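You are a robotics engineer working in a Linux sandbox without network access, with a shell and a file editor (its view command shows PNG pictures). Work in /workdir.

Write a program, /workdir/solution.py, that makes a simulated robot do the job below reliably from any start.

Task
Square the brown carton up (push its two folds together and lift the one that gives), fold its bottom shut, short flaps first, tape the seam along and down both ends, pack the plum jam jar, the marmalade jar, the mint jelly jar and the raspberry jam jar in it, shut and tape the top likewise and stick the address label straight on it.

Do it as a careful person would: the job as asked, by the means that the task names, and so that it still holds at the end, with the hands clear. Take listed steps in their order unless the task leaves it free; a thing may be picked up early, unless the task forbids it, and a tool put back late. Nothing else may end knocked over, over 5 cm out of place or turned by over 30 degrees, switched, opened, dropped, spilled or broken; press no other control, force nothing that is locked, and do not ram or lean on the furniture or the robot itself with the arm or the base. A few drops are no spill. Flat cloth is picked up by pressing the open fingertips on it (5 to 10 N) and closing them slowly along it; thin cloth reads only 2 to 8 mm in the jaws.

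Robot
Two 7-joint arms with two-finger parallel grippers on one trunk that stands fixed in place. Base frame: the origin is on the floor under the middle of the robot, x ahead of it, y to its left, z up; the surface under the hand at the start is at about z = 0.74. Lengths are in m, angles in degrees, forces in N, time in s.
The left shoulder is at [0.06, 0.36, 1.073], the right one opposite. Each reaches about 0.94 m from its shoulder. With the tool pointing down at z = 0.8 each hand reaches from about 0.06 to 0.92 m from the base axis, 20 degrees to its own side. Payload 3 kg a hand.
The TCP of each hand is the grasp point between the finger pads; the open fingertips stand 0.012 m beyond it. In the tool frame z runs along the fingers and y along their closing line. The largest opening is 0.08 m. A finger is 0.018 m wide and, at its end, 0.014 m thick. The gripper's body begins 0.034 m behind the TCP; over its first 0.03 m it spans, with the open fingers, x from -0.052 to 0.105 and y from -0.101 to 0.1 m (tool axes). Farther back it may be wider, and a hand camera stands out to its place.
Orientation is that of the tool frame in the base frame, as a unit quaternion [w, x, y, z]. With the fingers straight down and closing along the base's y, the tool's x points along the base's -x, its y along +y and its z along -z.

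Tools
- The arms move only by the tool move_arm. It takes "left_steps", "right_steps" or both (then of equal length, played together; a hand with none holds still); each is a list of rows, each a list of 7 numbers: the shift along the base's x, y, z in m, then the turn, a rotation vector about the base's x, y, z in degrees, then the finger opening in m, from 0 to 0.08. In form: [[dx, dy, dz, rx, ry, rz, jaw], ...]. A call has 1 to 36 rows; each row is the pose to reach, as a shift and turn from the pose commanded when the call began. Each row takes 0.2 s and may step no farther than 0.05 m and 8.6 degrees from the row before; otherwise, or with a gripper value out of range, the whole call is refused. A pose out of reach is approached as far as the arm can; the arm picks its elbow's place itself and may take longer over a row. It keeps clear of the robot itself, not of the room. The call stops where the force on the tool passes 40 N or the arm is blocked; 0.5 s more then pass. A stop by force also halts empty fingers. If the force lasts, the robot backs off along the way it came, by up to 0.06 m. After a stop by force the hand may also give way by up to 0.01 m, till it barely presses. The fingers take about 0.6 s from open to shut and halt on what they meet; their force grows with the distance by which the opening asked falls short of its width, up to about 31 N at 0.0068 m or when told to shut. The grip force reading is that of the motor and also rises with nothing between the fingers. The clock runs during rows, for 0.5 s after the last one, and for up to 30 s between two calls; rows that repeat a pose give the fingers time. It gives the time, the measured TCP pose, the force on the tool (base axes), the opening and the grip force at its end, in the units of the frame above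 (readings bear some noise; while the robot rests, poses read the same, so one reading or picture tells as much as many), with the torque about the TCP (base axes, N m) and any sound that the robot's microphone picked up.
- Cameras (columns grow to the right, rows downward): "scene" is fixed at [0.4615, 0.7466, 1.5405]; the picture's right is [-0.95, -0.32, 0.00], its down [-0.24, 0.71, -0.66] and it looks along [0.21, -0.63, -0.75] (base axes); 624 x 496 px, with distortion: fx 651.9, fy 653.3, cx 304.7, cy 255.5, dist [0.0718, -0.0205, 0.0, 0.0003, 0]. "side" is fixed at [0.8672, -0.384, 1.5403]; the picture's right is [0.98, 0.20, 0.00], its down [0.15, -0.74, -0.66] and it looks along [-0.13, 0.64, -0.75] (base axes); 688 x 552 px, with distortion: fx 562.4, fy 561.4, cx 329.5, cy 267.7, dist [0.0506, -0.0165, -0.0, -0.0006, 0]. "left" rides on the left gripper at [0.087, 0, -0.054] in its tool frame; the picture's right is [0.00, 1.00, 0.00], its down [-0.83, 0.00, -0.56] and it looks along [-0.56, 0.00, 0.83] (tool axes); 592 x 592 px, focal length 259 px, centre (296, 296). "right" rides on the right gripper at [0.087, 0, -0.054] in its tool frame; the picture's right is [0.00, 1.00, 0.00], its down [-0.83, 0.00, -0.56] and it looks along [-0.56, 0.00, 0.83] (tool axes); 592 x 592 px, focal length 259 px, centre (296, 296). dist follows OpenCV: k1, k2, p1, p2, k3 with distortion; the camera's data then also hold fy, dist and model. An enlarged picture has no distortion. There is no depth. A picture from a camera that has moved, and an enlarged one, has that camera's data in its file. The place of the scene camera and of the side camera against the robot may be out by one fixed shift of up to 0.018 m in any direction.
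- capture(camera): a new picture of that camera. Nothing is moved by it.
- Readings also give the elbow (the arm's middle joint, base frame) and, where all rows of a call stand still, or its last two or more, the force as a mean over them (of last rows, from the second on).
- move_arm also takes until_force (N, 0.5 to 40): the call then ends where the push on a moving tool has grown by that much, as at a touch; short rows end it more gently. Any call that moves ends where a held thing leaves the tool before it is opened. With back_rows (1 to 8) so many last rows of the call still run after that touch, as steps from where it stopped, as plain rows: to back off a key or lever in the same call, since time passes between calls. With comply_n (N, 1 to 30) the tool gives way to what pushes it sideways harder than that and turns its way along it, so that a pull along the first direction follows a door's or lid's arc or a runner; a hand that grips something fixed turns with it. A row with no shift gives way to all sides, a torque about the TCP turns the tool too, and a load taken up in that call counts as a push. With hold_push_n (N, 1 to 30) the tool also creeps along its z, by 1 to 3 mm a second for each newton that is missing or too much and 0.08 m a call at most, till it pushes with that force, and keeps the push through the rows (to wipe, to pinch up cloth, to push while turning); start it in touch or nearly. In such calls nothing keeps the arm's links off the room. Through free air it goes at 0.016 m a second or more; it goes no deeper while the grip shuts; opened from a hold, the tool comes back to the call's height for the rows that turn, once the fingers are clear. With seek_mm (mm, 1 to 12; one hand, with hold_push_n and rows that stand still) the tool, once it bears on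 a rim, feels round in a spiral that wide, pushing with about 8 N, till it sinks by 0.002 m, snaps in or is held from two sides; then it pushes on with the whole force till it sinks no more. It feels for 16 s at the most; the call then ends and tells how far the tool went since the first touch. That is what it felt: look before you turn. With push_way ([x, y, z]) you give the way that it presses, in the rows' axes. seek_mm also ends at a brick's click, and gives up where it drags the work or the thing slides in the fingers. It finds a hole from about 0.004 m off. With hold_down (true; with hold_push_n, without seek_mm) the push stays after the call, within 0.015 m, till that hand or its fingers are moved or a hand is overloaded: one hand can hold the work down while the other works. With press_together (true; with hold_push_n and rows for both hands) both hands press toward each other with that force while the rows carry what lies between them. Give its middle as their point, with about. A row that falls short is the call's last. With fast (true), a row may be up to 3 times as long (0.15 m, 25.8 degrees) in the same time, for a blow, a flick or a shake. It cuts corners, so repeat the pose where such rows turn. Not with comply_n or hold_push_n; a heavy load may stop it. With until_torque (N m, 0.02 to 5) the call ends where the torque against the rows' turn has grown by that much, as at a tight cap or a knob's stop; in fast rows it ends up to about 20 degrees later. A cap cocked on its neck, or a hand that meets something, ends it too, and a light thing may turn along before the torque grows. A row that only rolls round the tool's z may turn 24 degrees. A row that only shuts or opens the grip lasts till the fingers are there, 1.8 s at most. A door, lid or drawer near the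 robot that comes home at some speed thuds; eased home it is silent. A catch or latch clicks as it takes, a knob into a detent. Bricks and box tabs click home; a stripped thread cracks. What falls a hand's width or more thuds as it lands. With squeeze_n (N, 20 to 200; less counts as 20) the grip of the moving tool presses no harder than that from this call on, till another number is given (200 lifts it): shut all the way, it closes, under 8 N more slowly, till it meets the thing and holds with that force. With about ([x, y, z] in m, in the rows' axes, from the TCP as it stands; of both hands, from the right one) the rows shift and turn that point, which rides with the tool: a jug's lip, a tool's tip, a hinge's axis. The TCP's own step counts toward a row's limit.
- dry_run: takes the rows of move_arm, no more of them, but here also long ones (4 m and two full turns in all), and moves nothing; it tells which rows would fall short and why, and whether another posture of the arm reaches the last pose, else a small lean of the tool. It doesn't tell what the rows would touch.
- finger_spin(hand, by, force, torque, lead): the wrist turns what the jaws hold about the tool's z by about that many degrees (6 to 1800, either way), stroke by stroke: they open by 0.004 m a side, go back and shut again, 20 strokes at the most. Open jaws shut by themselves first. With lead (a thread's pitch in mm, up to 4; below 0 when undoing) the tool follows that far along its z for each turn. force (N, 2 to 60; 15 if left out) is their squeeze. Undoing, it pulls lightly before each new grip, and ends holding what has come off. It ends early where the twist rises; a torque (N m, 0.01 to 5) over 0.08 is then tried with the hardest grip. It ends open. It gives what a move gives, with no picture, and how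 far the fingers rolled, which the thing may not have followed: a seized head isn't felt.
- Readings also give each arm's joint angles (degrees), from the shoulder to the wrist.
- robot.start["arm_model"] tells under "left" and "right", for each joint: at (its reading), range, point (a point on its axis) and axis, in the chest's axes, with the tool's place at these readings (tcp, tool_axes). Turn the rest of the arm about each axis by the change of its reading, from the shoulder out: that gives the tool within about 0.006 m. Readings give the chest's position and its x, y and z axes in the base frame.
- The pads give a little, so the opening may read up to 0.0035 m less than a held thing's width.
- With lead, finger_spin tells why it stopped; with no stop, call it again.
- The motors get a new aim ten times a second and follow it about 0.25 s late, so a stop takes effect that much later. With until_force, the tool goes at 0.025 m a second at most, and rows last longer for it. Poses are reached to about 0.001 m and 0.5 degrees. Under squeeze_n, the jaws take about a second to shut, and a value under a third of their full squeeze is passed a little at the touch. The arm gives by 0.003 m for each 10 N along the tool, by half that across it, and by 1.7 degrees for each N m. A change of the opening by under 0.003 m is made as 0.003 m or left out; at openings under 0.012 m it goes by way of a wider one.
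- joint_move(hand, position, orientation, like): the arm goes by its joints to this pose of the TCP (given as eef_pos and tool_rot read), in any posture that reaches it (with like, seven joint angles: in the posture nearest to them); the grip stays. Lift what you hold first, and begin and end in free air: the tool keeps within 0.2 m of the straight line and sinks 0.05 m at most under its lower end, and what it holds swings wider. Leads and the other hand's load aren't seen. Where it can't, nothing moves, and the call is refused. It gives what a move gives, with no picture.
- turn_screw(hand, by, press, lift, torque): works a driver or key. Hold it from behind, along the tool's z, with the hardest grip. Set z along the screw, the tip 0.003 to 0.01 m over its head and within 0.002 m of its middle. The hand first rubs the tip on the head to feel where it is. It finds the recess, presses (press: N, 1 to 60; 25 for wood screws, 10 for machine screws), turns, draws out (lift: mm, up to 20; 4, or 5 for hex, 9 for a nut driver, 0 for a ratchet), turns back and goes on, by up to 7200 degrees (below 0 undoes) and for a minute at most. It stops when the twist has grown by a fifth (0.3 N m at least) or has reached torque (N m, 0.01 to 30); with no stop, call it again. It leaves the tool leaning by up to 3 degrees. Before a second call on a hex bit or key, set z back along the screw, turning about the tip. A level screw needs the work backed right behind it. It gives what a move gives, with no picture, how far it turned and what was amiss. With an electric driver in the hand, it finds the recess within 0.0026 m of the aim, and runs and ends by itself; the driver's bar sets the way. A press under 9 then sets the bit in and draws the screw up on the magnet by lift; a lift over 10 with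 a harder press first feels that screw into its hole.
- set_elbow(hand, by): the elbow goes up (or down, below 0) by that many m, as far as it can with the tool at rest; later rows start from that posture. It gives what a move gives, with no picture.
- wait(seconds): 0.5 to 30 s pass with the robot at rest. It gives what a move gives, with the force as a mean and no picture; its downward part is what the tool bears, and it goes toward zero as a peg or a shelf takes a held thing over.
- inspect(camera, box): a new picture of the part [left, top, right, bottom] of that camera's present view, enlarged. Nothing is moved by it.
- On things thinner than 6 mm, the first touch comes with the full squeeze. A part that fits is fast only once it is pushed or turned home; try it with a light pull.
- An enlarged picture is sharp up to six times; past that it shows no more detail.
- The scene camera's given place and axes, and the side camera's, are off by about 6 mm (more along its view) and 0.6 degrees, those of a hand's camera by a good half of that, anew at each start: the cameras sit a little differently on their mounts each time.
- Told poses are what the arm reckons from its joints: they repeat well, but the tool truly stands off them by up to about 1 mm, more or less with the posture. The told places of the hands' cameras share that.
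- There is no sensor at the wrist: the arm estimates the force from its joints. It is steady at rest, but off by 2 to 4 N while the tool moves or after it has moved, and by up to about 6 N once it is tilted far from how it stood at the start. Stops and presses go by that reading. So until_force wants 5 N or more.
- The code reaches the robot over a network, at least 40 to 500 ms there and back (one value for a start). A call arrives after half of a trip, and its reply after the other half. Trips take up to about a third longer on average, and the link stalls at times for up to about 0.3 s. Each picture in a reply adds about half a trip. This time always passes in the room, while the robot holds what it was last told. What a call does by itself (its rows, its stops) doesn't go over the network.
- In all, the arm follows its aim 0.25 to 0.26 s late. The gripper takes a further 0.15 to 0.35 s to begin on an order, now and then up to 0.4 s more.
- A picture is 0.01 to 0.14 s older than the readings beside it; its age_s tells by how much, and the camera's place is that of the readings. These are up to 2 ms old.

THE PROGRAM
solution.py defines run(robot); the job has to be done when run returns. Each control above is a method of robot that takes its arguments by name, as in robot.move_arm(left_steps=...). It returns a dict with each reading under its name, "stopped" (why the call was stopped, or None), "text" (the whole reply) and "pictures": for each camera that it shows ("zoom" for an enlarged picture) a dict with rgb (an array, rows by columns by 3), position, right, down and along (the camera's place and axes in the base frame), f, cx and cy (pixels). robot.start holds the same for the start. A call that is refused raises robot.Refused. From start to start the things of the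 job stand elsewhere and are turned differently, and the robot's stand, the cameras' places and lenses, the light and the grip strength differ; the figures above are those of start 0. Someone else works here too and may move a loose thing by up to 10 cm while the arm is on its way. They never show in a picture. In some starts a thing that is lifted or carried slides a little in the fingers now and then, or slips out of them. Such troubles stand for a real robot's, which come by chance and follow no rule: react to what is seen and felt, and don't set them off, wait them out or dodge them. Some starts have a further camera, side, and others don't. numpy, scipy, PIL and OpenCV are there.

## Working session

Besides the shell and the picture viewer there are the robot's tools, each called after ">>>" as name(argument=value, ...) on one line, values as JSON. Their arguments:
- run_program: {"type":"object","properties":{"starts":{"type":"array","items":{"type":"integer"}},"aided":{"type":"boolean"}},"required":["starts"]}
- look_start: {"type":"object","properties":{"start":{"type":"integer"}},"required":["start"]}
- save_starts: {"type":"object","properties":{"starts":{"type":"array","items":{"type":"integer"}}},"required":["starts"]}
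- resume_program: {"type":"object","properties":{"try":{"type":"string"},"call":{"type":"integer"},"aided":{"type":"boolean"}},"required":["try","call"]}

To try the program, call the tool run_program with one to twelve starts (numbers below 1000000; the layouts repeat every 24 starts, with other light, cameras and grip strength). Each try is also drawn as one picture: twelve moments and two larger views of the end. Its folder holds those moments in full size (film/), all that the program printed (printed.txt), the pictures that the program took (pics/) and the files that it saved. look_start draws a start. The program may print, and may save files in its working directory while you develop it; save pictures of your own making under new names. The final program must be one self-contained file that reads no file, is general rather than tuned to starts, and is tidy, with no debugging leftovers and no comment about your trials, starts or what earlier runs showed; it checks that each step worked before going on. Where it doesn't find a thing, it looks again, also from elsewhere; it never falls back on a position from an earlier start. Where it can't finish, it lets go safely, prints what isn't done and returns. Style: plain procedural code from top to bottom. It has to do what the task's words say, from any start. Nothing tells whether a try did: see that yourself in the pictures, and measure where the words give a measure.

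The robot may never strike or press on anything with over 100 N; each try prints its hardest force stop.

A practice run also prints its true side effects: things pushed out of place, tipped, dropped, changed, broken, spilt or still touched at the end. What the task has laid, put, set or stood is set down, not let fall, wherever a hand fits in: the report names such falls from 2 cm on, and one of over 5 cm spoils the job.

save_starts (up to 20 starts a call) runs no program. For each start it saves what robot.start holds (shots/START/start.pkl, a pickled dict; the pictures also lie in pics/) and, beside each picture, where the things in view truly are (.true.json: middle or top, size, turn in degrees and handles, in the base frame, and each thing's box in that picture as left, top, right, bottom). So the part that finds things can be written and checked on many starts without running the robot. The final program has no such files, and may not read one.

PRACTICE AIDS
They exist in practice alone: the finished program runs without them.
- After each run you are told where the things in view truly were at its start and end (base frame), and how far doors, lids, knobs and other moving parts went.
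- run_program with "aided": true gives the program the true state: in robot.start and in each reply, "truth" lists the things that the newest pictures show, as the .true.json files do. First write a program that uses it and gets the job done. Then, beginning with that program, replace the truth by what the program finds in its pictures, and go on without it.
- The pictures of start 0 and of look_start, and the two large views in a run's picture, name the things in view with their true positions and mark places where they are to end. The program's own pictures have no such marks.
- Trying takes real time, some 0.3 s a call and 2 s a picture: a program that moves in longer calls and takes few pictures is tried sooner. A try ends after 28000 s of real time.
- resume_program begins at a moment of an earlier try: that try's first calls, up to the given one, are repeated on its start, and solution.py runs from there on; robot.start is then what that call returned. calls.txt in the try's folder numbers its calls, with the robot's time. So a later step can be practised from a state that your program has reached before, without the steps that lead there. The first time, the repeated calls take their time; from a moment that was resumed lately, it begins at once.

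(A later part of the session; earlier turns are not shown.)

```bash
cd /workdir && sed -n 1,520p fin/e_steps.py
```

```text
# ---------------------------------------------------------------- squaring the carton up

def obstacles():
    """The loose things round the carton, as discs: x, y, radius."""
    discs = [(*S.places[name], JAR_RADIUS) for name in JARS if name in S.places]
    x, y, turn = S.places["label"]
    discs.append((x + 0.03 * cos(turn), y + 0.03 * sin(turn), 0.085))
    x, y, turn = S.places["tape gun"]
    discs.append((x, y, ROLL_RADIUS))
    for along in np.linspace(*HANDLE_ENDS, 5):
        discs.append((*(vec(x, y, 0) + rot_z(turn) @ vec(along, GUN_GRIP[1], 0))[:2], 0.02))
    return np.array(discs)


def free_band():
    """From where to where, right to left, the front of the table is free."""
    x, y, radius = obstacles().T
    half = np.sqrt(np.maximum(radius ** 2 - np.maximum(x - S.edge - 0.2, 0) ** 2, 0))
    left = y > 0.05
    return (np.max((y + half)[~left & (half > 0)], initial=-0.4), np.min((y - half)[left & (half > 0)], initial=0.4))


def slide_path(start, goal):
    """The way for the flat carton that keeps it farthest from the other things."""
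    discs = obstacles()

    def clearance(place):
        local = (discs[:, :2] - place[:2]) @ rot_z(place[2])[:2, :2] + (0, SHORT / 2)
        outside = np.maximum(np.abs(local) - (WALL / 2 + FLAP, (LONG + SHORT) / 2), 0)
        return np.min(np.linalg.norm(outside, axis=1) - discs[:, 2])

    shares = [vec(x, y, turn) for x in (0.5, 0) for y in (0.5, 1, 0) for turn in (0.5, 1, 0)]
    paths = [np.vstack([np.linspace(start, via, 7)[1:], np.linspace(via, goal, 7)[1:]])
             for via in (start + share * (goal - start) for share in shares)]
    return max(paths, key=lambda path: min(0.02, *map(clearance, path[1:])))


def slide_carton():
    """Drag the lying carton square to the table's edge, with its bottom flaps sticking out over it."""
    def on_carton(place, height):
        frame = rot_z(place[2])
        return by_tip(vec(*place[:2], S.table + height) + frame @ vec(-0.01, -0.06, 0), frame @ endways(-1, 12), 0.08, 1)

    right, left = free_band()
    goal = vec(S.edge + 0.068, min(max(left - 0.24, right + 0.275), left - 0.17, 0.07), 0)
    for _ in range(6):
        find_carton()
        start = S.carton[:3]
        if np.all(np.abs(start - goal) < (0.009, 0.01, 4)):
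            return
        top = 0.012 + SHORT * sin(S.carton[3])
        move(on_carton(start, top + 0.12), (vec(S.edge, -0.33, S.table + 0.36),), exact=False)
        move(on_carton(start, top + 0.01))
        move(on_carton(start, -0.005), step=0.01, until_force=14)
        height = position("left")[2] - on_carton(start, 0)[0][2] - 0.004
        path = slide_path(start, goal + np.clip(goal - start, -0.005, 0.005) * (1, 1, 0))
        move([on_carton(place, height) for place in (start, *path)], step=0.012, turn=4, hold=1)
        S.carton[:4] = (*goal, FLAT_ANGLE)
    raise Failed("the carton cannot be slid to the table's edge")


def feel_table():
    """Find the table's height by touching it beside the carton."""
    x, y = S.carton[:2]
    spot = vec(x - 0.02, y - LONG / 2 - SHORT - 0.02, S.table)
    move(right=[by_tip(spot + height * Z, sideways(-1, 0), 0.04) for height in (0.15, 0.02)])
    move(right=by_tip(spot - 0.02 * Z, sideways(-1, 0), 0.04), step=0.004, until_force=6)
    if not S.reading["stopped"]:
        raise Failed("the table was not felt")
    S.table = position("right")[2] - 0.012


def open_folds():
    """Push the two folds together, lift the right one along its arc and hold it till the creases have given."""
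    x, y, turn, start = S.carton[:4]
    frame = rot_z(turn)

    def at_fold(side, angle, push, shift=0.0):
        origin = vec(x, y + shift, S.table)
        if side > 0:
            lean = np.interp(angle, (40, 55, 75), (-6, 10, 27))
            tip = vec(0, LONG / 2 - push, 0.001 + 0.018 * max(sin(lean), 0))
            return by_tip(origin + frame @ tip, frame @ sideways(1, lean), 0.04, -1)
        tip = vec(0, -LONG / 2 - SHORT * cos(angle) + push, SHORT * sin(angle) + 0.004)
        return by_tip(origin + frame @ tip, frame @ sideways(-1, 0), 0.04, -1)

    def arc(angles, shift=0.0):
        pushes = np.interp(angles, (6, 12, 20, 30, 60, 75), (0.015, 0.010, 0.005, 0.003, 0.002, 0.0005))
        return lambda side: [at_fold(side, angle, push, shift) for angle, push in zip(angles, pushes)]

    start = start if start > 8 else 2
    shift = min(0, free_band()[1] - 0.168 - (y + LONG / 2))
    move_both(lambda side: [above(at_fold(side, start, -0.011), height) for height in (0.15, 0.02)])
    move_both(lambda side: at_fold(side, start, -0.011), step=0.007)
    move_both(arc([start]), step=0.003, hold=3)
    move_both(arc(np.linspace(start, 32, 18)[1:]), step=0.004, hold=2)
    if abs(S.reading["left_force"][1]) > 13:    # still stiff: the flat carton has tipped up as a whole
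        move_both(arc(np.linspace(32, start, 10)), step=0.008)
        move_both(lambda side: at_fold(side, start, -0.011), step=0.007)
        raise Failed("the folds did not give")
    move_both(arc([32], shift), step=0.012)
    move_both(arc(np.arange(34, 77, 2), shift), step=0.005, turn=3)
    wait(8)
    move_both(arc(np.arange(74, 37, -4), shift), step=0.01, turn=4)
    move_both(arc([38]), step=0.012)
    move_both(lambda side: [at_fold(side, 32, -0.004), at_fold(side, 25, -0.015)], step=0.008)
    S.carton[3] = 30


def stand_bottom_up():
    """Pinch the right bottom flap, bend the walls past square till they keep it, and stand the carton on its top flaps."""
    x, y, turn, start = S.carton[:4]
    origin, frame = vec(x, y, S.table), rot_z(turn)

    def pinch(angle, back=0.0, jaws=0.0):
        along, normal = vec(0, -cos(angle), sin(angle)), vec(0, sin(angle), cos(angle))
        point = vec(-0.094 - back, -LONG / 2, CARD) + 0.065 * along - CARD / 2 * normal
        return origin + frame @ point, frame @ tool_axes(X, along), jaws

    park("left")
    ready = pinch(start, 0.07, 0.022)
    move(right=(vec(S.edge - 0.06, y - 0.25, S.table + 0.26),))
    swing("right", above(ready, 0.17), (72, 48, -25, 138, -127, 77, 79))
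    move(right=ready)
    move(right=pinch(start, 0, 0.022), step=0.02)
    set_jaws("right", 0)
    if opening("right") < 0.001:
        move(right=[pinch(start, 0, 0.022), ready, above(ready, 0.17)])
        raise Failed("the bottom flap was missed")
    move(right=[pinch(angle) for angle in np.linspace(start, 134, 22)[1:]])
    wait(16)
    move(right=[pinch(angle) for angle in np.linspace(134, 90, 10)[1:]], hold=1)

    held, axes, _ = pinch(90)
    pivot = origin + frame @ vec(WALL / 2 + FLAP, 0, 0)
    goal = S.work_spot - (0.004, 0, 5)
    pivot_goal = vec(*goal[:2], S.table) + rot_z(goal[2]) @ vec(0, (SHORT + CARD) / 2, 0)

    def tipped(angle, overshoot):
        share = np.clip((angle - 10) / 70, 0, 1)
        motion = rot_z(turn + share * (goal[2] - 90 - overshoot - turn)) @ rot_y(angle) @ frame.T
        return pivot + share * (pivot_goal - pivot) + motion @ (held - pivot) + 0.001 * Z, motion @ axes

    move(right=[tipped(angle, 12) for angle in range(3, 91, 3)], hold=1)
    move(right=tipped(90, 0), step=0.01, turn=3)
    set_jaws("right", 0.03)
    S.attitude, S.carton = "standing", vec(*goal, 88, 0, 0, 0, 0)
    find_carton()


def square_up():
    S.work_spot = vec(S.edge + 0.11, min(0.04, free_band()[1] - 0.225), -7)     # where both hands reach the carton best
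    slide_carton()
    if S.carton[3] < 18:
        open_folds()
        find_carton()
        if S.carton[3] < 18:
            raise Failed("the carton did not open")
    stand_bottom_up()


# ---------------------------------------------------------------- folding the flaps
# The standing carton's flaps are far (1) and near (-1), the short ones, and left (1) and right (-1), the long ones.

def top_frame():
    """The middle of the plane of the upper long flaps' creases, and the carton's axes: x runs along the seam."""
    foot = FLAP if S.other_end == 0 else CARD / 2 + 0.0005
    return vec(*S.carton[:2], S.table + foot + WALL), rot_z(S.carton[2])


def in_carton(point, axes, jaws, edge):
    """by_tip for a point and an orientation that are given in the carton's top frame."""
    origin, frame = top_frame()
    return by_tip(origin + frame @ point, frame @ axes, jaws, edge)


def splay_long():
    """Bend both long flaps outward till they stay out of the way."""
    def inside(side, angle):
        return in_carton(vec(0, side * (0.0685 + 0.055 * sin(angle)), 0.055 * cos(angle)), sideways(side, 20), 0.06, 1)

    start = min(-17, -S.carton[6:8].max() - 12)
    move_both(lambda side: [above(inside(side, start), 0.08), inside(side, start)])
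    move_both(lambda side: [inside(side, angle) for angle in np.linspace(start, 90, 17)[1:]])
    wait(6)
    move_both(lambda side: [inside(side, angle) for angle in np.linspace(90, 30, 8)[1:]])
    S.carton[6:8] = -48
    find_carton()
    if S.carton[6:8].max() > -30:
        raise Failed("the long flaps do not stay open")


def splay_short():
    """Bend both short flaps outward, so that the hand fits in with a jar."""
    def inside(end, angle):
        lean, radius = (35, 0.045) if end < 0 else (np.clip(angle, 0, 60) / 3, 0.056)
        axes, along = endways(end, -end * lean), vec(end * sin(angle), 0, cos(angle))
        riding = end < 0 and angle < lean     # the flap's edge, not its face, meets the leaning finger
        tip = 0.072 * along + (0.072 - radius) * axes[:, 2] if riding else radius * along
        return in_carton(vec(end * 0.0985, 0, -0.004) + tip, axes, 0.05, 1)

    def both(angles):
        move([inside(-1, angle) for angle in angles], [inside(1, angle) for angle in angles])

    ready = above(inside(-1, -9), 0.1)
    move(left=(ready[0] + vec(-0.05, 0.2, 0.06), ready[1]))
    swing("right", above(inside(1, -9), 0.12), CAMERA_FAR)
    move(left=[(ready[0] + vec(-0.05, 0.1, 0),), ready])
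    both([-9])
    both(np.linspace(-9, 93, 27)[1:])
    wait(6)
    both(np.linspace(93, 35, 8)[1:])
    move([shifted("left", 0, 0, 0.08), shifted("left", -0.04, 0.12, 0.1)], shifted("right", 0, 0, 0.1), exact=False)
    withdraw("left")
    S.carton[4:6] = -50
    find_carton()
    if S.carton[4:6].max() > -30:
        raise Failed("the short flaps do not stay open")


def drag_short(end):
    """Fold an upright short flap by pressing on its edge and leading that inward; this does not tip the empty carton."""
    def on_edge(angle):
        if angle <= 90:
            inward, up = 0.072 * sin(angle) - 0.0015 * cos(angle), 0.072 * cos(angle) + CARD * sin(angle)
        else:
            inward, up = 0.058 * sin(angle) + 0.014, 0.058 * cos(angle) + CARD
        return in_carton(vec(end * (LONG / 2 - inward), -0.015, up - 0.0065), sideways(1, 0), 0.0, 0)

    start = S.carton[4 if end > 0 else 5]
    move(above(on_edge(start), 0.09), (vec(S.edge, -0.3, S.table + 0.36),))
    move(above(on_edge(start), 0.02))
    move(on_edge(start), step=0.01, hold=1)
    move([on_edge(angle) for angle in np.linspace(start, 112, 23)[1:]], hold=1)
    wait(6)
    move([on_edge(angle) for angle in np.linspace(112, 60, 8)[1:]])


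def push_short(end):
    """Fold a splayed short flap of the packed carton by pushing it from outside."""
    hand = "right" if end > 0 else "left"

    def outside(angle, gap=0.0):
        lean = np.interp(angle, (-70, -30, 60, 102), (18, 12, 12, 14) if end > 0 else (0, 0, 12, 14))
        axes = endways(end, -lean)
        along, normal = vec(-end * sin(angle), 0, cos(angle)), vec(end * cos(angle), 0, sin(angle))
        crease = vec(end * (LONG / 2 + gap), 0, -0.004) + CARD * normal
        tip = crease + 0.057 * along if angle > lean else crease + 0.072 * along + 0.015 * axes[:, 2]
        return in_carton(tip, axes, 0.04, -1)

    start = min(S.carton[4 if end > 0 else 5] - 8, 40)
    park(*(other for other in HANDS if other != hand))
    travel({hand: above(outside(start, 0.012), 0.09)}, CAMERA_FAR if end > 0 else (-15, 0, 0, 130, 0, 55, -15))
    move_hand(hand, outside(start, 0.012))
    move_hand(hand, [outside(angle) for angle in np.linspace(start, 102, 32)])
    wait(8)
    move_hand(hand, [outside(angle) for angle in np.linspace(102, 50, 8)[1:]])


def fold_short():
    """Fold both short flaps so far in that the long ones close over them."""
    for end, index in ((1, 4), (-1, 5)):
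        if S.carton[index] < 35:
            (drag_short if S.other_end == 0 else push_short)(end)
            S.carton[index] = 62
            find_carton()
            if S.carton[index] < 35:
                raise Failed("a short flap does not stay in")


def on_long(side, angle, radius=0.05, gap=0.0):
    """The fingertips on the outside of a long flap that is folded in by an angle."""
    axes = sideways(side, 38)
    along, normal = vec(0, -side * sin(angle), cos(angle)), vec(0, side * cos(angle), sin(angle))
    crease = vec(0, side * SHORT / 2, 0) + (CARD + gap) * normal
    tip = crease + radius * along if angle > -38 else crease + 0.072 * along + (0.072 - radius) * axes[:, 2]
    return in_carton(tip + 0.018 * max(0, -axes[:, 0] @ normal) * normal, axes, 0.06, -1)


def fold_long():
    """Hold the short flaps down, fold the long flaps over them and press them till they stay well in."""
    def approach(side):
        start = min(S.carton[6 if side > 0 else 7] - 7, 45)
        ready = on_long(side, start, gap=0.012)
        return start, [(ready[0] + vec(0, side * 0.03, 0.1), *ready[1:]), ready]

    holding = in_carton(vec(0, 0.028, -0.005), sideways(1, 10), 0.08, 0)
    start, way_in = approach(-1)
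    move([above(holding, 0.12), above(holding, 0.06)], way_in[0])
    move(holding, step=0.015, hold=2)
    move(right=way_in[1])
    move(right=[on_long(-1, angle) for angle in np.arange(start + 5, 61, 5)], hold=1)
    move(shifted("left", 0, 0.03, 0.11))
    move(right=[on_long(-1, angle) for angle in range(65, 91, 5)] + [on_long(-1, 90, gap=-0.006)], hold=1)
    start, way_in = approach(1)
    move(way_in)
    move([on_long(1, angle) for angle in np.arange(start + 5, 91, 5)] + [on_long(1, 90, gap=-0.004)], hold=1)
    wait(8)
    move_both(lambda side: [on_long(side, angle) for angle in range(85, 39, -5)])
    S.carton[4:8] = 75, 75, 52, 52
    find_carton()
    if S.carton[6:8].min() < 35:
        raise Failed("the long flaps do not stay in")


def shut_flaps():
    if S.carton[4:6].min() < 35 and S.carton[6:8].max() > -30:
        splay_long()
    fold_short()
    fold_long()


# ---------------------------------------------------------------- taping

def gun_grip(place, height=0.0, jaws=0.0):
    x, y, turn = place
    return vec(x, y, S.table + height) + rot_z(turn) @ vec(*GUN_GRIP), rot_z(turn) @ rot_y(GUN_TILT) @ DOWN, jaws


def look_at_gun():
    """Look at the tape gun from close above; one that is not about where it was left counts as gone astray."""
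    for _ in range(3):
        before = S.places["tape gun"]
        travel({"right": (gun_grip(before, 0.14)[0], rot_z(before[2]) @ endways(-1, 10), 0.05)}, CAMERA_NEAR)
        place = see_gun([look("right")])
        if place is None or not within_grasp(place):
            break
        S.places["tape gun"] = place
        if np.linalg.norm(place[:2] - before[:2]) < 0.02:
            return place
    S.gun_astray = True
    raise Failed("the tape gun is not where it was")


def grip_gun():
    place = look_at_gun()
    move(right=[gun_grip(place, 0.06, 0.05), slowly(gun_grip(place, 0, 0.05), 0.015)])
    set_jaws("right", 0)
    if not 0.018 < opening("right") < 0.026:
        raise Failed("the tape gun's handle was missed")
    S.holding, S.gun_astray = "tape gun", True
    if S.gun_home is None:
        S.gun_home = place


def check_gun():
    """The handle has to fill the middle of the hand camera's picture."""
    if np.median(look("right").colours[40:120, 280:312, 0]) < 0.6:
        raise Failed("the tape gun has slid in the fingers")


def gun_low(start, end):
    """The way from one pose to another that keeps the gun's lowest point just above the table."""
    spin = turn_between(start[1], end[1])
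    way = []
    for share in np.linspace(0, 1, 2 + int(np.linalg.norm(spin) / 7.8)):
        point = start[0] + share * (end[0] - start[0])
        axes = Rotation.from_rotvec(share * spin, degrees=True).as_matrix() @ start[1]
        way.append((vec(*point[:2], S.table + 0.025 + np.abs(axes @ rot_y(-GUN_TILT))[2] @ (0.195, 0.05, 0.029)), axes))
    return way


def release_gun():
    set_jaws("right", 0.05)
    S.holding, S.places["tape gun"], S.gun_astray = None, S.gun_home, False


def put_gun_back(way):
    """Go on from a way to where the gun was found, and lay it down."""
    home = gun_grip(S.gun_home)
    move(right=[*way, *gun_low(way[-1], home), slowly(home)], hold=1)
    release_gun()


def lay_gun_aside():
    """Lay down a gun that may hang askew in the fingers: lower it till it touches, then draw its handle back and down."""
    move(right=(position("right") + 0.025 * unit(position("right") - top_frame()[0]),), step=0.02, exact=False)
    x, y, z = position("right")
    move(right=[(vec(x, min(y, S.carton[1] - 0.2), z),), gun_grip(S.gun_home, max(z - S.table, 0.06))], step=0.02)
    move(right=gun_grip(S.gun_home), until_force=7)
    point, back = position("right"), rot_z(S.gun_home[2]) @ -X
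    rest = point[2] - gun_grip(S.gun_home)[0][2]
    move(right=[(point + rest * (away * back - down * Z),) for away, down in ((0.4, 0.17), (0.6, 0.45), (0.6, 1))], step=0.012)
    release_gun()


def roller_at(x, z, pitch=0, yaw=0, y=0.0):
    """The gun on its side, its roller at a place over the seam."""
    origin, frame = top_frame()
    axes = frame @ rot_z(yaw) @ rot_y(pitch) @ tool_axes(Y, Z)
    lever = DOWN @ (vec(*ROLLER) - GUN_GRIP + S.gun_slide * X)
    return origin + frame @ vec(x, y, z) - axes @ lever, axes @ rot_y(GUN_TILT), 0.0


def rolling(step, *path):
    return [slowly(roller_at(*point), step) for point in path]


def tape_far_end():
    """Bring the gun behind the carton, roll it up the far end and set it on the top.

    The handle twists in the fingers, so the hand has to keep moving inward for the roller to keep its pressure.
    """
    low = -0.055 if S.other_end == 0 else -0.042
    S.gun_slide = 0.0
    way = gun_low(S.aim["right"], roller_at(0.03, 0, y=-0.27))
    way += [(vec(*point[:2], way[-1][0][2]), axes) for point, axes, _ in (roller_at(0.135, 0, -10, y=y) for y in (-0.13, 0))]
    move(right=way)
    check_gun()
    S.strips += 1
    heard = move(right=[roller_at(0.135, low, -10),
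                        *rolling(0.008, (0.106, low, -10), (0.088, -0.012, -10), (0.107, 0.026))])["text"]
    check_gun()
    if "rip" not in heard:
        raise Failed("the tape did not take on the far end")
    move(right=rolling(0.007, (0.096, 0.026), (0.096, 0.012)), hold=1)
    S.gun_slide = np.clip(position("right")[2] - roller_at(0.096, 0.0165)[0][2], -0.003, 0.015)


def hold_left_flap():
    return slowly(on_long(1, 90, 0.03, -0.006), 0.006)


def tape_near_end():
    """Roll the gun on and round the corner, push it down the near end along its handle, and rock its blade onto the tape."""
    free = max(-S.carton[2], 0)     # the wrist only gets round the corner with the gun turned square to the robot
    skew = np.clip(free - 7, 0, 6)
    move(right=rolling(0.011, (-0.098, 0.0075)) + rolling(0.022, (-0.108, 0.009, -15), (-0.119, 0.011, -55, 0.8 * free),
                                                          (-0.124, 0.006, -75, free), (-0.128, -0.004, -100, skew)), hold=1)
    if not move(right=roller_at(-0.1, -0.004, -100, skew), step=0.004, until_force=5)["stopped"]:
        raise Failed("the near end was not felt")
    wall = (position("right") - roller_at(0, -0.004, -100, skew)[0]) @ top_frame()[1][:, 0]
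    move(hold_left_flap())
    move(right=rolling(0.008, (wall + 0.005, -0.004, -100, skew), (wall + 0.005, -0.049, -100, skew))
         + rolling(0.02, (wall, -0.05, -75, free), (wall + 0.006, -0.052, -55, 0.8 * free)))
    for depth, yaw in ((0.014, 4), (0.02, 4), (0.02, 8)):
        if "snap" in move(right=rolling(0.01, *((wall + depth, -0.052, pitch, yaw) for pitch in (-47, -43, -41, -41))))["text"]:
            break


def lay_tape():
    """Tape the seam from the far end to the near one, while the left hand holds the flaps."""
    def straddle(height, jaws):
        return in_carton(vec(-0.055, 0, height), endways(-1, 35), jaws, 1)

    ready = straddle(0.13, 0.05)
    park("right")
    swing("left", (ready[0] + 0.03 * Y, ready[1]), (20, 10, -40, 130, 60, 30, -80))
    move(straddle(0.09, 0.05))
    move([straddle(0.045, 0.05), straddle(0.02, 0.035), straddle(-0.005, 0.03)], step=0.012, hold=2)
    grip_gun()
    tape_far_end()
    move(right=rolling(0.01, (0.088, 0.0075), (0.0, 0.0075)))
    move([shifted("left", -0.01, 0, 0.06), shifted("left", -0.01, 0.12, 0.06), on_long(1, 90, 0.03, 0.03), hold_left_flap()])
    tape_near_end()
    put_gun_back(rolling(0.015, (-0.135, -0.054, -41)) + [roller_at(-0.135, -0.04, -41, y=-0.16)])


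def tape_shows(view, spots):
    """Whether tape covers all these spots of the seam, given as (x, z), going by its colour against the card beside it."""
    origin, frame = top_frame()
    points = np.array([[(x, y, z) for y in np.linspace(-0.06, 0.06, 21)] for x, z in spots])
    colours = sample(view.colours, project(view, origin + points @ frame.T))
    orange = colours[..., 0] - colours[..., 1]
    card = np.minimum(orange[:, :3].mean(axis=1), orange[:, -3:].mean(axis=1))
    return np.all(np.median(orange[:, 8:13], axis=1) - card > 0.1)


def seam_taped(depth):
    """Look from above and from both ends whether tape runs along the seam and that far down the ends."""
    if not tape_shows(find_carton()[0], [(x, CARD) for x in np.linspace(-0.09, 0.09, 10)]):
        return False
    origin, frame = top_frame()
    park("left")
    for end, place, lean, posture in ((-1, vec(-0.13, 0, 0.08), 20, CAMERA_NEAR), (1, vec(0.14, -0.03, 0.08), -18, CAMERA_FAR)):
        travel({"right": by_tip(origin + frame @ place, frame @ endways(end, lean), 0.08)}, posture)
        if not tape_shows(look("right"), [(end * (LONG / 2 + CARD), z) for z in np.arange(-0.01, -depth, -0.02)]):
            return False
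    return True


def tidy_gun():
    """See to it that the gun lies where it was found."""
    for _ in range(3):
        off = look_at_gun() - S.gun_home
        if np.linalg.norm(off[:2]) < 0.02 and abs(off[2]) < 12:
            return
        grip_gun()
        put_gun_back([gun_grip(S.places["tape gun"], 0.025)])
    raise Failed("the tape gun does not lie in its place")


def tape_seam():
    """Lay strips till one is whole; only the first has to reach all the way down the ends."""
    if S.gun_astray:
        recover_gun()
    if np.any(np.abs(S.carton[:3] - S.work_spot + (0.005, 0, 3)) > (0.02, 0.035, 10)):
        shift_carton(S.work_spot)
    while S.strips == 0 or not seam_taped(0.06 if S.strips == 1 else 0.04):
        if S.strips == 4:
            raise Failed("the tape does not take")
        lay_tape()
        S.carton[4:8] = 90
    tidy_gun()
    S.strips, S.gun_home = 0, None


# ---------------------------------------------------------------- getting a fallen tape gun back

def find_fallen_gun():
    for rise in (0, 0.06):
        views = side_views(S.edge + 0.21, 0.02, rise) + side_views(S.edge + 0.11, -0.27, rise)
        found = see_fallen_gun(views)
        if found:
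            return found
    raise Failed("the tape gun is nowhere to be seen")


def from_shoulder(hand, place):
    return place[:2] - (SHOULDER[0], SIDE[hand] * SHOULDER[1])
```

```bash
cd /workdir && sed -n 520,994p fin/e_steps.py; cat fin/f_run.py
```

```text
    return place[:2] - (SHOULDER[0], SIDE[hand] * SHOULDER[1])


def reaching(hand, *places):
    """The bearing of the farthest of some places from a shoulder, and the lean with which a downward hand gets there."""
    x, y = max((from_shoulder(hand, place) for place in places), key=np.linalg.norm)
    bearing = np.degrees(np.arctan2(y, x))
    return bearing, rot_z(bearing) @ rot_y(-np.interp(np.hypot(x, y), (0.785, 0.86, 0.895), (0, 24, 42))) @ rot_z(-bearing)


def hover(hand, pose, turn):
    """Take one hand, turned by that much against its arm, high over a pose, and the other hand out of its way."""
    park(*(other for other in HANDS if other != hand))
    point = vec(*(pose[0] - 0.15 * pose[1][:, 2])[:2], S.table + 0.3)
    travel({hand: (point, *pose[1:])}, CAMERA_NEAR[:6] + (SIDE[hand] * turn,))


def press_gun_along(hand, lie, place, way, spin=0.0):
    """Press the fingertips on a gun that lies on a side, draw it along a way and spin it at the end."""
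    bearing, lean = reaching(hand, place, *way)
    turns = [wrapped(place[2] + across - bearing) for across in (90, -90)] if spin else [0]
    turn = min(turns, key=lambda turn: abs(turn + spin / 2))
    offset = gun_axes(lie, place[2]) @ vec(-0.005, -0.012, 0)

    def on_gun(point, height, spun=0.0):
        return by_tip(vec(*point[:2], S.table + ROLL_TOP + height) + rot_z(spun) @ offset,
                      lean @ rot_z(bearing + turn + spun) @ DOWN, 0.05 if spin else 0.0)

    hover(hand, on_gun(place, 0), turn)
    move_hand(hand, [on_gun(place, 0.08), slowly(on_gun(place, 0.025), 0.015)], exact=False)
    move_hand(hand, on_gun(place, -0.015), until_force=10, exact=False)
    height = position(hand)[2] - on_gun(place, 0)[0][2] - 0.004
    move_hand(hand, [on_gun(point, height) for point in (place, *way)]
              + [on_gun(way[-1], height, spun) for spun in np.linspace(0, spin, 4)], step=0.012, turn=5, hold=1, exact=False)


def tow_gun(hand, lie, place, way):
    """Grip a gun that stands on an edge and draw it along a way; gives the hand's heading.

    It is held by the top of its roll, or by its roller if the roll is far off and the roller nearer.
    """
    frame = gun_axes(lie, place[2])
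    middle = gun_pieces(lie, place)[0].mean(axis=0)
    to_roller = frame @ (vec(*ROLLER) - ROLL_MIDDLE * Z)
    far, near = (np.linalg.norm(from_shoulder(hand, point)) for point in (middle, middle + to_roller))
    offset = to_roller if far > max(0.83, near + 0.02) else (ROLL_RADIUS - 0.012) * Z - 0.005 * frame[:, 2]
    bearing, lean = reaching(hand, *(point[:2] + offset[:2] for point in (place, *way)))
    reverse = abs(wrapped(place[2] - bearing)) > 145     # then the camera goes over the roller and has to be raised
    turn = wrapped(place[2] + 180 * reverse - bearing)
    axes = lean @ rot_z(bearing + turn) @ rot_y(15 * reverse) @ DOWN

    def on_gun(point, height, jaws):
        return vec(*point[:2], middle[2] + height) + offset, axes, jaws

    hover(hand, on_gun(place, 0, 0.08), turn)
    move_hand(hand, [on_gun(place, 0.07, 0.08), slowly(on_gun(place, 0, 0.08))], exact=False)
    set_jaws(hand, 0)
    if opening(hand) < 0.04:
        raise Failed("the fallen tape gun was missed")
    move_hand(hand, [on_gun(point, 0.001, 0) for point in way], step=0.012, hold=1, exact=False)
    return bearing + turn


def topple_gun(lie, place, goal):
    """Turn a gun that stands on an edge square to the robot, and roll it over toward its side plate."""
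    heading = tow_gun("right", lie, place, [goal])
    point, axes, _ = S.aim["right"]
    side = np.sign(-gun_axes(lie, place[2] - heading)[1, 2])
    way = [(point, rot_z(-share * heading) @ axes) for share in (0.33, 0.67, 1)]
    point = point - (side > 0) * vec(0.02, 0.09, 0)     # room for the forearm beside the carton
    pivot = vec(point[0], point[1] + side * 0.02, S.table)
    way += [(pivot + rot_x(-side * angle) @ (point - pivot), rot_x(-side * angle) @ way[2][1]) for angle in range(0, 51, 10)]
    move(right=way, step=0.012, turn=6, hold=1, exact=False)
    set_jaws("right", 0.08)
    move(right=shifted("right", 0, side * 0.05, 0.02), step=0.008, exact=False)


def somersault_gun(place):
    """Hang a gun that lies upside down by its tail, swing it past the vertical and lay it down the other way."""
    frame = rot_z(place[2])
    tail = vec(*place[:2], S.table) + gun_axes("upside down", place[2]) @ vec(-0.165, GUN_GRIP[1], -GUN_GRIP[2])

    def holding(along, height, lean, jaws=0.0):
        return tail + frame @ vec(along, 0, height), frame @ rot_y(lean) @ rot_z(180) @ DOWN, jaws

    hover("right", holding(0, 0, -20, 0.05), wrapped(place[2] + 180))
    move(right=[holding(0, 0.06, -20, 0.05), slowly(holding(0, 0, -20, 0.05), 0.015)])
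    set_jaws("right", 0)
    if not 0.018 < opening("right") < 0.026:
        raise Failed("the tape gun's tail was missed")
    up = [holding(0.28 * (1 - cos(angle)), 0.28 * sin(angle), -20) for angle in range(10, 61, 10)]
    down = [holding(0.08 + 0.28 * cos(angle), 0.28 * sin(angle), angle / 2) for angle in range(70, -1, -10)]
    move(right=[*up, holding(0.15, 0.3, -20), holding(0.15, 0.3, 40), *map(slowly, down)], step=0.02, hold=1)
    set_jaws("right", 0.05)


def within_grasp(place):
    """Whether a gun that lies flat can be taken by its handle as usual."""
    x, y, _ = gun_grip(place)[0]
    return abs(place[2]) < 50 and S.edge < x < S.edge + 0.31 and -0.5 < y < S.carton[1] - 0.2


def recover_gun():
    """Bring the gun from wherever it fell to the free part of the table, till it lies there flat and ready to be gripped."""
    lane, free = S.edge + 0.295, vec(S.edge + 0.21, -0.3)
    for _ in range(10):
        lie, place = find_fallen_gun()
        place[2] = wrapped(place[2])
        on_edge, behind = GUN_LIES[lie][1] > 0, place[0] > S.carton[0] + 0.1 and place[1] > S.carton[1] - 0.17
        if lie == "flat" and within_grasp(place):
            S.places["tape gun"], S.gun_astray = place, False
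            return
        if behind and S.carton[0] > S.edge + 0.075:
            shift_carton(vec(S.edge + 0.055, *S.carton[1:3]))
        elif np.linalg.norm(place[:2] - free) > 0.13:
            hand, way = ("left", [vec(lane, -0.015)]) if place[1] > 0.02 else ("right", [vec(lane, -0.14), free] if behind else [free])
            (tow_gun if on_edge else press_gun_along)(hand, lie, place, way)
            set_jaws(hand, 0.08 * on_edge)
        elif on_edge:
            topple_gun(lie, place, free)
        elif lie == "flat" or abs(place[2] + 90) > 20:
            press_gun_along("right", lie, place, [free], np.clip(1.3 * wrapped((0 if lie == "flat" else -90) - place[2]), -130, 130))
        else:
            somersault_gun(place)
    raise Failed("the tape gun cannot be got back")


# ---------------------------------------------------------------- moving the carton and turning it over

def beside(side, point, frame, gap):
    """The fingertips on a long wall, abreast of a point in the carton's middle plane."""
    return by_tip(point + frame @ vec(0, side * (SHORT / 2 + CARD + gap), 0),
                  frame @ rot_x(-side * 78) @ rot_z(side * 90) @ DOWN, 0.04, 1)


def swing_beside(pose_of):
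    for hand, posture in zip(HANDS, ((5, 30, 0, 112, 90, 80, 0), (10, 30, 5, 120, 115, 65, -5))):
        swing(hand, pose_of(SIDE[hand]), posture)


def shift_carton(goal):
    """Take the standing carton between both hands and slide it to a place."""
    def holding(side, place, gap, height=0.0):
        frame = rot_z(place[2])
        return beside(side, vec(*place[:2], top_frame()[0][2] - 0.012 + height) - 0.02 * frame[:, 0], frame, gap)

    start = S.carton[:3]
    swing_beside(lambda side: holding(side, start, 0.04, 0.16))
    move_both(lambda side: [holding(side, start, 0.025, 0.02), slowly(holding(side, start, 0.015)),
                            slowly(holding(side, start, -0.006), 0.007)], hold=1)
    move_both(lambda side: [holding(side, place, -0.006) for place in np.linspace(start, goal, 5)[1:]], step=0.008, turn=3, hold=1)
    move_both(lambda side: [holding(side, goal, 0.02), holding(side, goal, 0.04, 0.16)])
    S.carton[:3] = goal
    find_carton()
    if np.linalg.norm(S.carton[:2] - goal[:2]) > 0.02:
        raise Failed("the carton did not follow the hands")


def tip_on_end():
    """Take the carton between both hands and tip it away from the robot, onto its far end."""
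    middle, frame = top_frame()
    middle, goal = middle - WALL / 2 * Z, S.work_spot

    def holding(side, centre, tip, gap):
        return beside(side, centre + frame @ rot_y(tip) @ vec(-0.035, 0, 0.016), frame @ rot_y(tip - 45), gap)

    def centre_at(tip):
        x, y = middle[:2] + (goal[:2] - middle[:2]) * tip / 90
        return vec(x, y, S.table + (LONG / 2 + CARD) * sin(tip) + (WALL / 2 + FLAP) * cos(tip) + 0.004)

    swing_beside(lambda side: holding(side, middle + 0.13 * Z, 30, 0.05))
    move_both(lambda side: holding(side, middle, 0, 0.02))
    move_both(lambda side: holding(side, middle, 0, -0.005), step=0.01, hold=2)
    move_both(lambda side: [holding(side, centre_at(tip), tip, -0.005) for tip in range(0, 91, 5)]
              + [holding(side, centre_at(90) - 0.005 * Z, 90, -0.005)], hold=1)
    move_both(lambda side: [holding(side, centre_at(90), 90, 0.02),
                            holding(side, centre_at(90) + vec(-0.03, 0, 0.15), 40, 0.04)])
    S.attitude, S.other_end, S.carton = "on end", 90, vec(*goal[:2], S.carton[2], 90, 0, 0, 0, 0)
    find_carton()


def stand_upright():
    """Pinch the right top flap and tip the carton on, onto its taped bottom."""
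    middle, frame, goal = vec(*S.carton[:2], S.table + LONG / 2 + CARD), rot_z(S.carton[2]), S.work_spot - (0.01, 0, 0)

    def pinch(tip, back=0.0, jaws=0.0):
        tipped = rot_z(S.carton[2] + (goal[2] - S.carton[2]) * tip / 90) @ rot_y(tip)
        x, y = middle[:2] + (goal[:2] - middle[:2]) * tip / 90
        centre = vec(x, y, S.table + (LONG / 2 + CARD) * cos(tip) + (WALL + CARD) / 2 * sin(tip))
        fold = S.carton[7]
        point = vec(-WALL / 2 - 0.059 * cos(fold) - back, -(SHORT + CARD) / 2 + 0.059 * sin(fold), 0)
        return centre + tipped @ point, tipped @ tool_axes(X, Z), jaws

    park("left")
    swing("right", above(pinch(0, 0.07), 0.2), (68, 36, -11, 131, -112, 79, -10))
    move(right=[above(pinch(0, 0.07, 0.03), 0.03), pinch(0, 0.04, 0.03), pinch(0, 0, 0.03)])
    set_jaws("right", 0)
    if opening("right") < 0.001:
        move(right=[pinch(0, 0, 0.03), pinch(0, 0.07, 0.03)])
        raise Failed("the top flap was missed")
    move(right=[pinch(tip) for tip in range(0, 91, 5)], hold=1)
    set_jaws("right", 0.03)
    S.attitude, S.carton[:3] = "standing", goal
    find_carton()


def turn_over():
    if S.other_end == 0:
        tip_on_end()
    if S.attitude == "on end":
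        stand_upright()


# ---------------------------------------------------------------- packing

def open_top():
    if S.carton[6:8].max() > -30:
        splay_long()
    if S.carton[4:6].max() > -30:
        splay_short()


def from_carton(points):
    """Places on the table in the carton's own axes."""
    return (points - S.carton[:2]) @ rot_z(S.carton[2])[:2, :2]


def inside_carton(place):
    return np.all(np.abs(from_carton(place)) < (LONG / 2, SHORT / 2))


def gap_to_jars(points, jars):
    return min([np.linalg.norm(point - jar) - JAR_RADIUS for point in points for jar in jars], default=1)


def grip_turn(name, wanted):
    """The hand's turn, near the wanted one, at which it keeps clear of the other jars and of the carton's open flaps."""
    others = [S.places[other] for other in JARS if other != name and other in S.places]
    body = np.vstack([rectangle(-0.03, 0.03, -0.1, 0.1), rectangle(-0.11, 0.052, -0.025, 0.025)])

    def merit(turn):
        frame = rot_z(turn)[:2, :2]
        fingers = gap_to_jars([S.places[name] + frame @ (0, y) for y in (0.042, -0.042)], others)
        corners = np.abs(from_carton(S.places[name] + body @ frame.T))
        flaps = min(np.max(corners - reach, axis=1).min() for reach in ((0.16, 0.07), (0.1, 0.13)))
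        return 3 * min(fingers, 0.014) + min(fingers, 0.029) / 3 + min(flaps, 0.015) - 1e-5 * abs(turn - wanted)

    return max(range(-100, 61, 10), key=merit)


def seek_jar(name):
    """Look for a jar from several places; if it stands nowhere, it may have fallen over."""
    all_views = []
    S.lying.pop(name, None)
    for views in overviews(["left"]):
        place = see_jar(views, name)
        if place is not None:
            return place
        all_views += views
    place = see_lying_jar(all_views, name)
    if place is None:
        raise Failed(f"the {name} is nowhere to be seen")
    S.lying[name] = place[2]
    return place[:2]


def look_at_jar(name, wanted_turn):
    """Find a jar; if it stands, end with a look from close above it, the hand turned to take it."""
    for _ in range(5):
        before, place = S.places[name], None
        if name not in S.lying:
            travel({"left": (vec(*before, S.table + JAR_HEIGHT + 0.17), rot_z(grip_turn(name, wanted_turn)) @ DOWN, 0.07)}, CAMERA_NEAR)
            if not inside_carton(before):
                move((vec(*before, S.table + JAR_HEIGHT + 0.06),), hold=1)
            place = see_jar([look("left")], name)
        S.places[name] = seek_jar(name) if place is None else place
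        if name in S.lying or place is not None and np.linalg.norm(place - before) < 0.015:
            return S.places[name]
    raise Failed(f"the {name} cannot be made out")


def lid_point(place, height=0.0):
    return vec(*place, S.table + JAR_HEIGHT - 0.002 + height)


def put_jar_back():
    place = S.places[S.holding]
    height = max(position("left")[2] - lid_point(place)[2], 0.17)
    move([(lid_point(position("left")[:2], height),), (lid_point(place, height), rot_z(grip_turn(S.holding, 0)) @ DOWN),
          (lid_point(place, 0.04),)], step=0.03)
    move((lid_point(place),), until_force=8)
    set_jaws("left", 0.07)
    S.holding = None


def free_spot():
    """Where the next jar goes, in the carton's axes: the middle of a quarter, or as near to it as jar and fingers fit."""
    def merit(choice):
        spot, shift = choice
        jar = gap_to_jars([spot], S.packed) - JAR_RADIUS - 0.004
        fingers = gap_to_jars([spot + (0.042, 0), spot - (0.042, 0)], S.packed) - 0.01
        return 5 * min(jar, fingers, 0) - shift

    quarters = [vec(end, side) for side in (-1, 1) for end in (1, -1)]
    return max(((quarter * (0.046 + x, 0.031 + y), np.hypot(x, y)) for quarter in quarters
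                for x in np.arange(-6, 2) * 0.005 for y in np.arange(-3, 3) * 0.005), key=merit)[0]


def close_on_jar(name):
    set_jaws("left", 0)
    if abs(opening("left") - 2 * JAR_RADIUS) > 0.006:
        raise Failed(f"the {name} was missed")
    S.holding = name


def stand_jar_up(name):
    """Take a lying jar from above, and set it upright at the table's edge, where the hand can be held level."""
    place, axis = vec(*S.places[name], S.table + 0.038), rot_z(S.lying[name]) @ X
    along = 0.012 * np.sign((place - S.places["label"])[:2] @ axis[:2])     # toward the end that is clear of the feeder
    turn = wrapped(S.lying[name] + 180)     # the camera over the lid
    grip = place + along * axis, rot_z(turn) @ DOWN, 0.074
    hover("left", grip, turn)
    move(above(grip, 0.06), step=0.03, hold=1)
    move(grip, until_force=8)
    close_on_jar(name)
    move([slowly(above(grip[:1], 0.02)), above(grip[:1], 0.2)])
    level = vec(S.edge + 0.028, SHOULDER[1] - 0.03, S.table + JAR_HEIGHT / 2 + along), tool_axes(X, Z)
    swing("left", above(level, 0.11), (-75, 72, 50, 148, 148, 72, -55))
    move(above(level, 0.015), step=0.02)
    move(above(level, -0.01), until_force=6)
    set_jaws("left", 0.08)
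    S.holding, S.places[name] = None, level[0][:2] + (0.012, 0)
    del S.lying[name]
    move(above(level, 0.12), step=0.02)
    swing("left", (level[0] + 0.25 * Z, DOWN), CAMERA_NEAR)


def lift_jar(name):
    lid = lid_point(S.places[name])
    move([(lid + 0.03 * Z,), slowly((lid,), 0.015)], step=0.03)
    close_on_jar(name)
    move([slowly((lid + 0.02 * Z,)), (lid + 0.165 * Z,)])


def lower_jar_in(name, spot):
    """Set the held jar into the carton, leaning toward the middle to clear the short flap."""
    values, found = fit_carton([look("right")], S.carton)
    if found < 0.6:
        raise Failed("the carton does not look as it should")
    S.carton[:3] = values[:3]
    end, side = np.sign(spot)
    frame, lean = rot_z(S.carton[2]), rot_y(-end * 12)
    foot = vec(*S.carton[:2], S.table + CARTON_FLOOR) + frame @ vec(spot[0] - end * JAR_RADIUS, spot[1], 0)
    down = foot + frame @ lean @ vec(end * JAR_RADIUS, 0, JAR_HEIGHT - 0.002)
    turned = rot_z(side * 90) @ DOWN
    move([(down + 0.155 * Z, frame @ turned), (down + 0.105 * Z, frame @ lean @ turned), slowly((down + 0.08 * Z,), 0.015)])
    move((down,), step=0.01, hold=1, until_force=12)
    if position("left")[2] > down[2] + 0.012:
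        raise Failed(f"the {name} does not go in")
    move((S.aim["left"][0] + frame @ vec(end * 0.005, 0, 0), None, 0.07), hold=2)
    S.holding, S.places[name] = None, down[:2]
    move((down + 0.19 * Z,))


def pack_jar(name):
    spot = free_spot()
    move(right=(vec(S.carton[0], S.carton[1] - 0.27, S.table + 0.36), sideways(-1, 18), 0.08))
    place = look_at_jar(name, S.carton[2] + np.sign(spot[1]) * 90)
    if name in S.lying and not inside_carton(place):
        if all(other in S.lying for other in JARS if other in S.places):     # no standing jar is in the hand's way
            stand_jar_up(name)
        return
    if not inside_carton(place):
        lift_jar(name)
        lower_jar_in(name, spot)
    if name in S.lying:
        S.packed += [from_carton(place + end * 0.014 * rot_z(S.lying[name])[:2, 0]) for end in (1, -1)]
    else:
        place = see_jar(find_carton(), name, CARTON_FLOOR, (*S.carton[:2], 0.12))
        if place is None or not inside_carton(place):
            raise Failed(f"the {name} does not stand in the carton")
        S.packed.append(from_carton(place))
    del S.places[name]


def pack():
    open_top()
    for _ in range(4):
        for name in JARS:
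            if name in S.places:
                pack_jar(name)
    if any(name in S.places for name in JARS):
        raise Failed("a jar does not stay upright")


# ---------------------------------------------------------------- labelling

def at_label(origin, frame, x, z, jaws=None):
    """The left fingertips in a label's plane of symmetry, pointing forward and down, one finger under the other."""
    return by_tip(origin + frame @ vec(x, 0, z), frame @ rot_y(50) @ tool_axes(X, Y), jaws)


def pick_label():
    """Pinch the label's free end and peel it off the feeder, after a look from close above."""
    for _ in range(4):
        x, y, turn = before = S.places["label"]
        origin = vec(x, y, S.table + FEEDER_HEIGHT)
        travel({"left": (origin + vec(-0.04, 0, 0.13), endways(-1, 10), 0.04)}, CAMERA_NEAR)
        place = see_label([look("left")])
        S.places["label"] = find("label", see_label, ["left"]) if place is None else place
        if place is None or np.linalg.norm(place[:2] - before[:2]) > 0.03:
            continue
        origin, frame = vec(*place[:2], origin[2]), rot_z(place[2])
        swing("left", at_label(origin, frame, -0.08, 0.13), (0, 35, 0, 110, 0, -10, -90))
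        move([at_label(origin, frame, -0.06, 0.03, 0.04), at_label(origin, frame, -0.035, 0.001)], step=0.02, hold=1)
        move(at_label(origin, frame, -0.035, 0.001, 0.03), hold=1)
        move(at_label(origin, frame, -0.030, 0.013, 0.018), step=0.005, hold=1)
        move(at_label(origin, frame, -0.029, 0.015, 0.0), hold=3)
        move([at_label(origin, frame, -0.04, 0.04), at_label(origin, frame, -0.08, 0.17)], step=0.015)
        S.holding = "label"
        return
    raise Failed("the label cannot be gripped")


def label_frame():
    """Where the label goes: on the left flap, along the seam."""
    origin, frame = top_frame()
    return origin + frame @ vec(0, 0.034, 0.001), frame


def lay_label():
    """Lay the label down from its far end on and draw the fingers off it, while the right hand holds the carton."""
    origin, frame = label_frame()

    def laying(angle):
        hinge = 2 * LABEL_LENGTH / 3
        return at_label(origin, frame, LABEL_LENGTH / 2 - hinge * cos(angle) - 0.018 * cos(50),
                        hinge * sin(angle) + 0.018 * sin(50))

    holding = on_long(-1, 90, 0.012, -0.005)
    travel({"right": above(holding, 0.12)}, CAMERA_OUT)
    move(right=above(holding, 0.02))
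    move(right=holding, step=0.008, hold=1)
    pick_label()
    move(above(laying(58), 0.06))
    move(laying(58), step=0.01, hold=1)
    move([laying(angle) for angle in range(54, -3, -4)], hold=1)
    S.holding = None
    del S.places["label"]
    set_jaws("left", 0.02)
    move([at_label(origin, frame, -0.05, 0.018), at_label(origin, frame, -0.09, 0.03)], step=0.005)
    move(at_label(origin, frame, -0.13, 0.12))


def find_stuck_label():
    views = find_carton()
    origin, _ = label_frame()
    place = fit_label(views, (*origin[:2], S.carton[2]), origin[2] + 0.002)
    if place is None:
        raise Failed("the label is not on the carton")
    return place


def stick_label():
    if "label" in S.places:
        lay_label()
    x, y, turn = find_stuck_label()
    origin, frame = vec(x, y, label_frame()[0][2]), rot_z(turn)
    park("right")
    for along in (0.033, 0.0, -0.025, -0.04):
        spot = by_tip(origin + frame @ vec(along, 0, 0), frame @ DOWN, 0.0)
        travel({"left": above(spot, 0.035)}, CAMERA_NEAR)
        move([above(spot, 0.008), *[slowly(above(spot, -0.003), 0.003)] * 3, above(spot, 0.035)], step=0.014)
    if abs(find_stuck_label()[2] - S.carton[2]) > 8:
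        raise Failed("the label does not lie straight")
# ---------------------------------------------------------------- the job

ATTEMPTS = 6


def prepare():
    survey()
    slide_carton()
    feel_table()
    calibrate()


def let_go():
    """Put down whatever is held and take the hands away; the left one, which may be steadying the carton, goes last."""
    if S.holding == "tape gun":
        lay_gun_aside()
    elif S.holding in JARS:
        put_jar_back()
    S.holding = None
    for hand in reversed(HANDS):
        back = -orientation(hand)[:, 2]
        set_jaws(hand, np.clip(opening(hand) + 0.01, 0.03, 0.08))
        move_hand(hand, (position(hand) + 0.04 * (Z if back[2] > 0.7 else back),), step=0.015, exact=False)
        withdraw(hand)


STEPS = (
    ("finding the things", prepare),
    ("squaring the carton up", square_up),
    ("folding the bottom shut", shut_flaps),
    ("taping the bottom", tape_seam),
    ("turning the carton over", turn_over),
    ("packing the jars", pack),
    ("folding the top shut", shut_flaps),
    ("taping the top", tape_seam),
    ("sticking the label on", stick_label),
)


def begin(robot):
    S.robot, S.reading, S.holding = robot, robot.start, None
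    S.aim = {hand: (position(hand), orientation(hand), min(opening(hand), 0.08)) for hand in HANDS}
    S.tint = {hand: white_balance(robot.start["pictures"][hand]) for hand in HANDS}
    S.mount = {hand: np.zeros(6) for hand in HANDS}
    S.table, S.edge = 0.74, 0.54    # first guesses; both are measured
    S.attitude, S.other_end = "lying", 0
    S.strips, S.gun_home, S.gun_slide, S.gun_astray = 0, None, 0.0, False
    S.packed, S.lying = [], {}


def succeeds(name, step):
    """Do a step; after a mishap let go, look at the carton again and take the step up from how things then are."""
    for attempt in range(ATTEMPTS):
        try:
            if attempt:
                let_go()
                if step is not prepare:
                    find_carton()
            step()
            return True
        except Failed as failure:
            print(f"Trouble while {name}: {failure}.")
    return False


def work(steps):
    for number, (name, step) in enumerate(steps):
        if not succeeds(name, step):
            print("Not done:", ", ".join(left for left, _ in steps[number:]))
            break
    try:
        let_go()
        park(*HANDS)
    except Failed as failure:
        print(f"Trouble while taking the hands away: {failure}.")


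def run(robot):
    begin(robot)
    work(STEPS)
```

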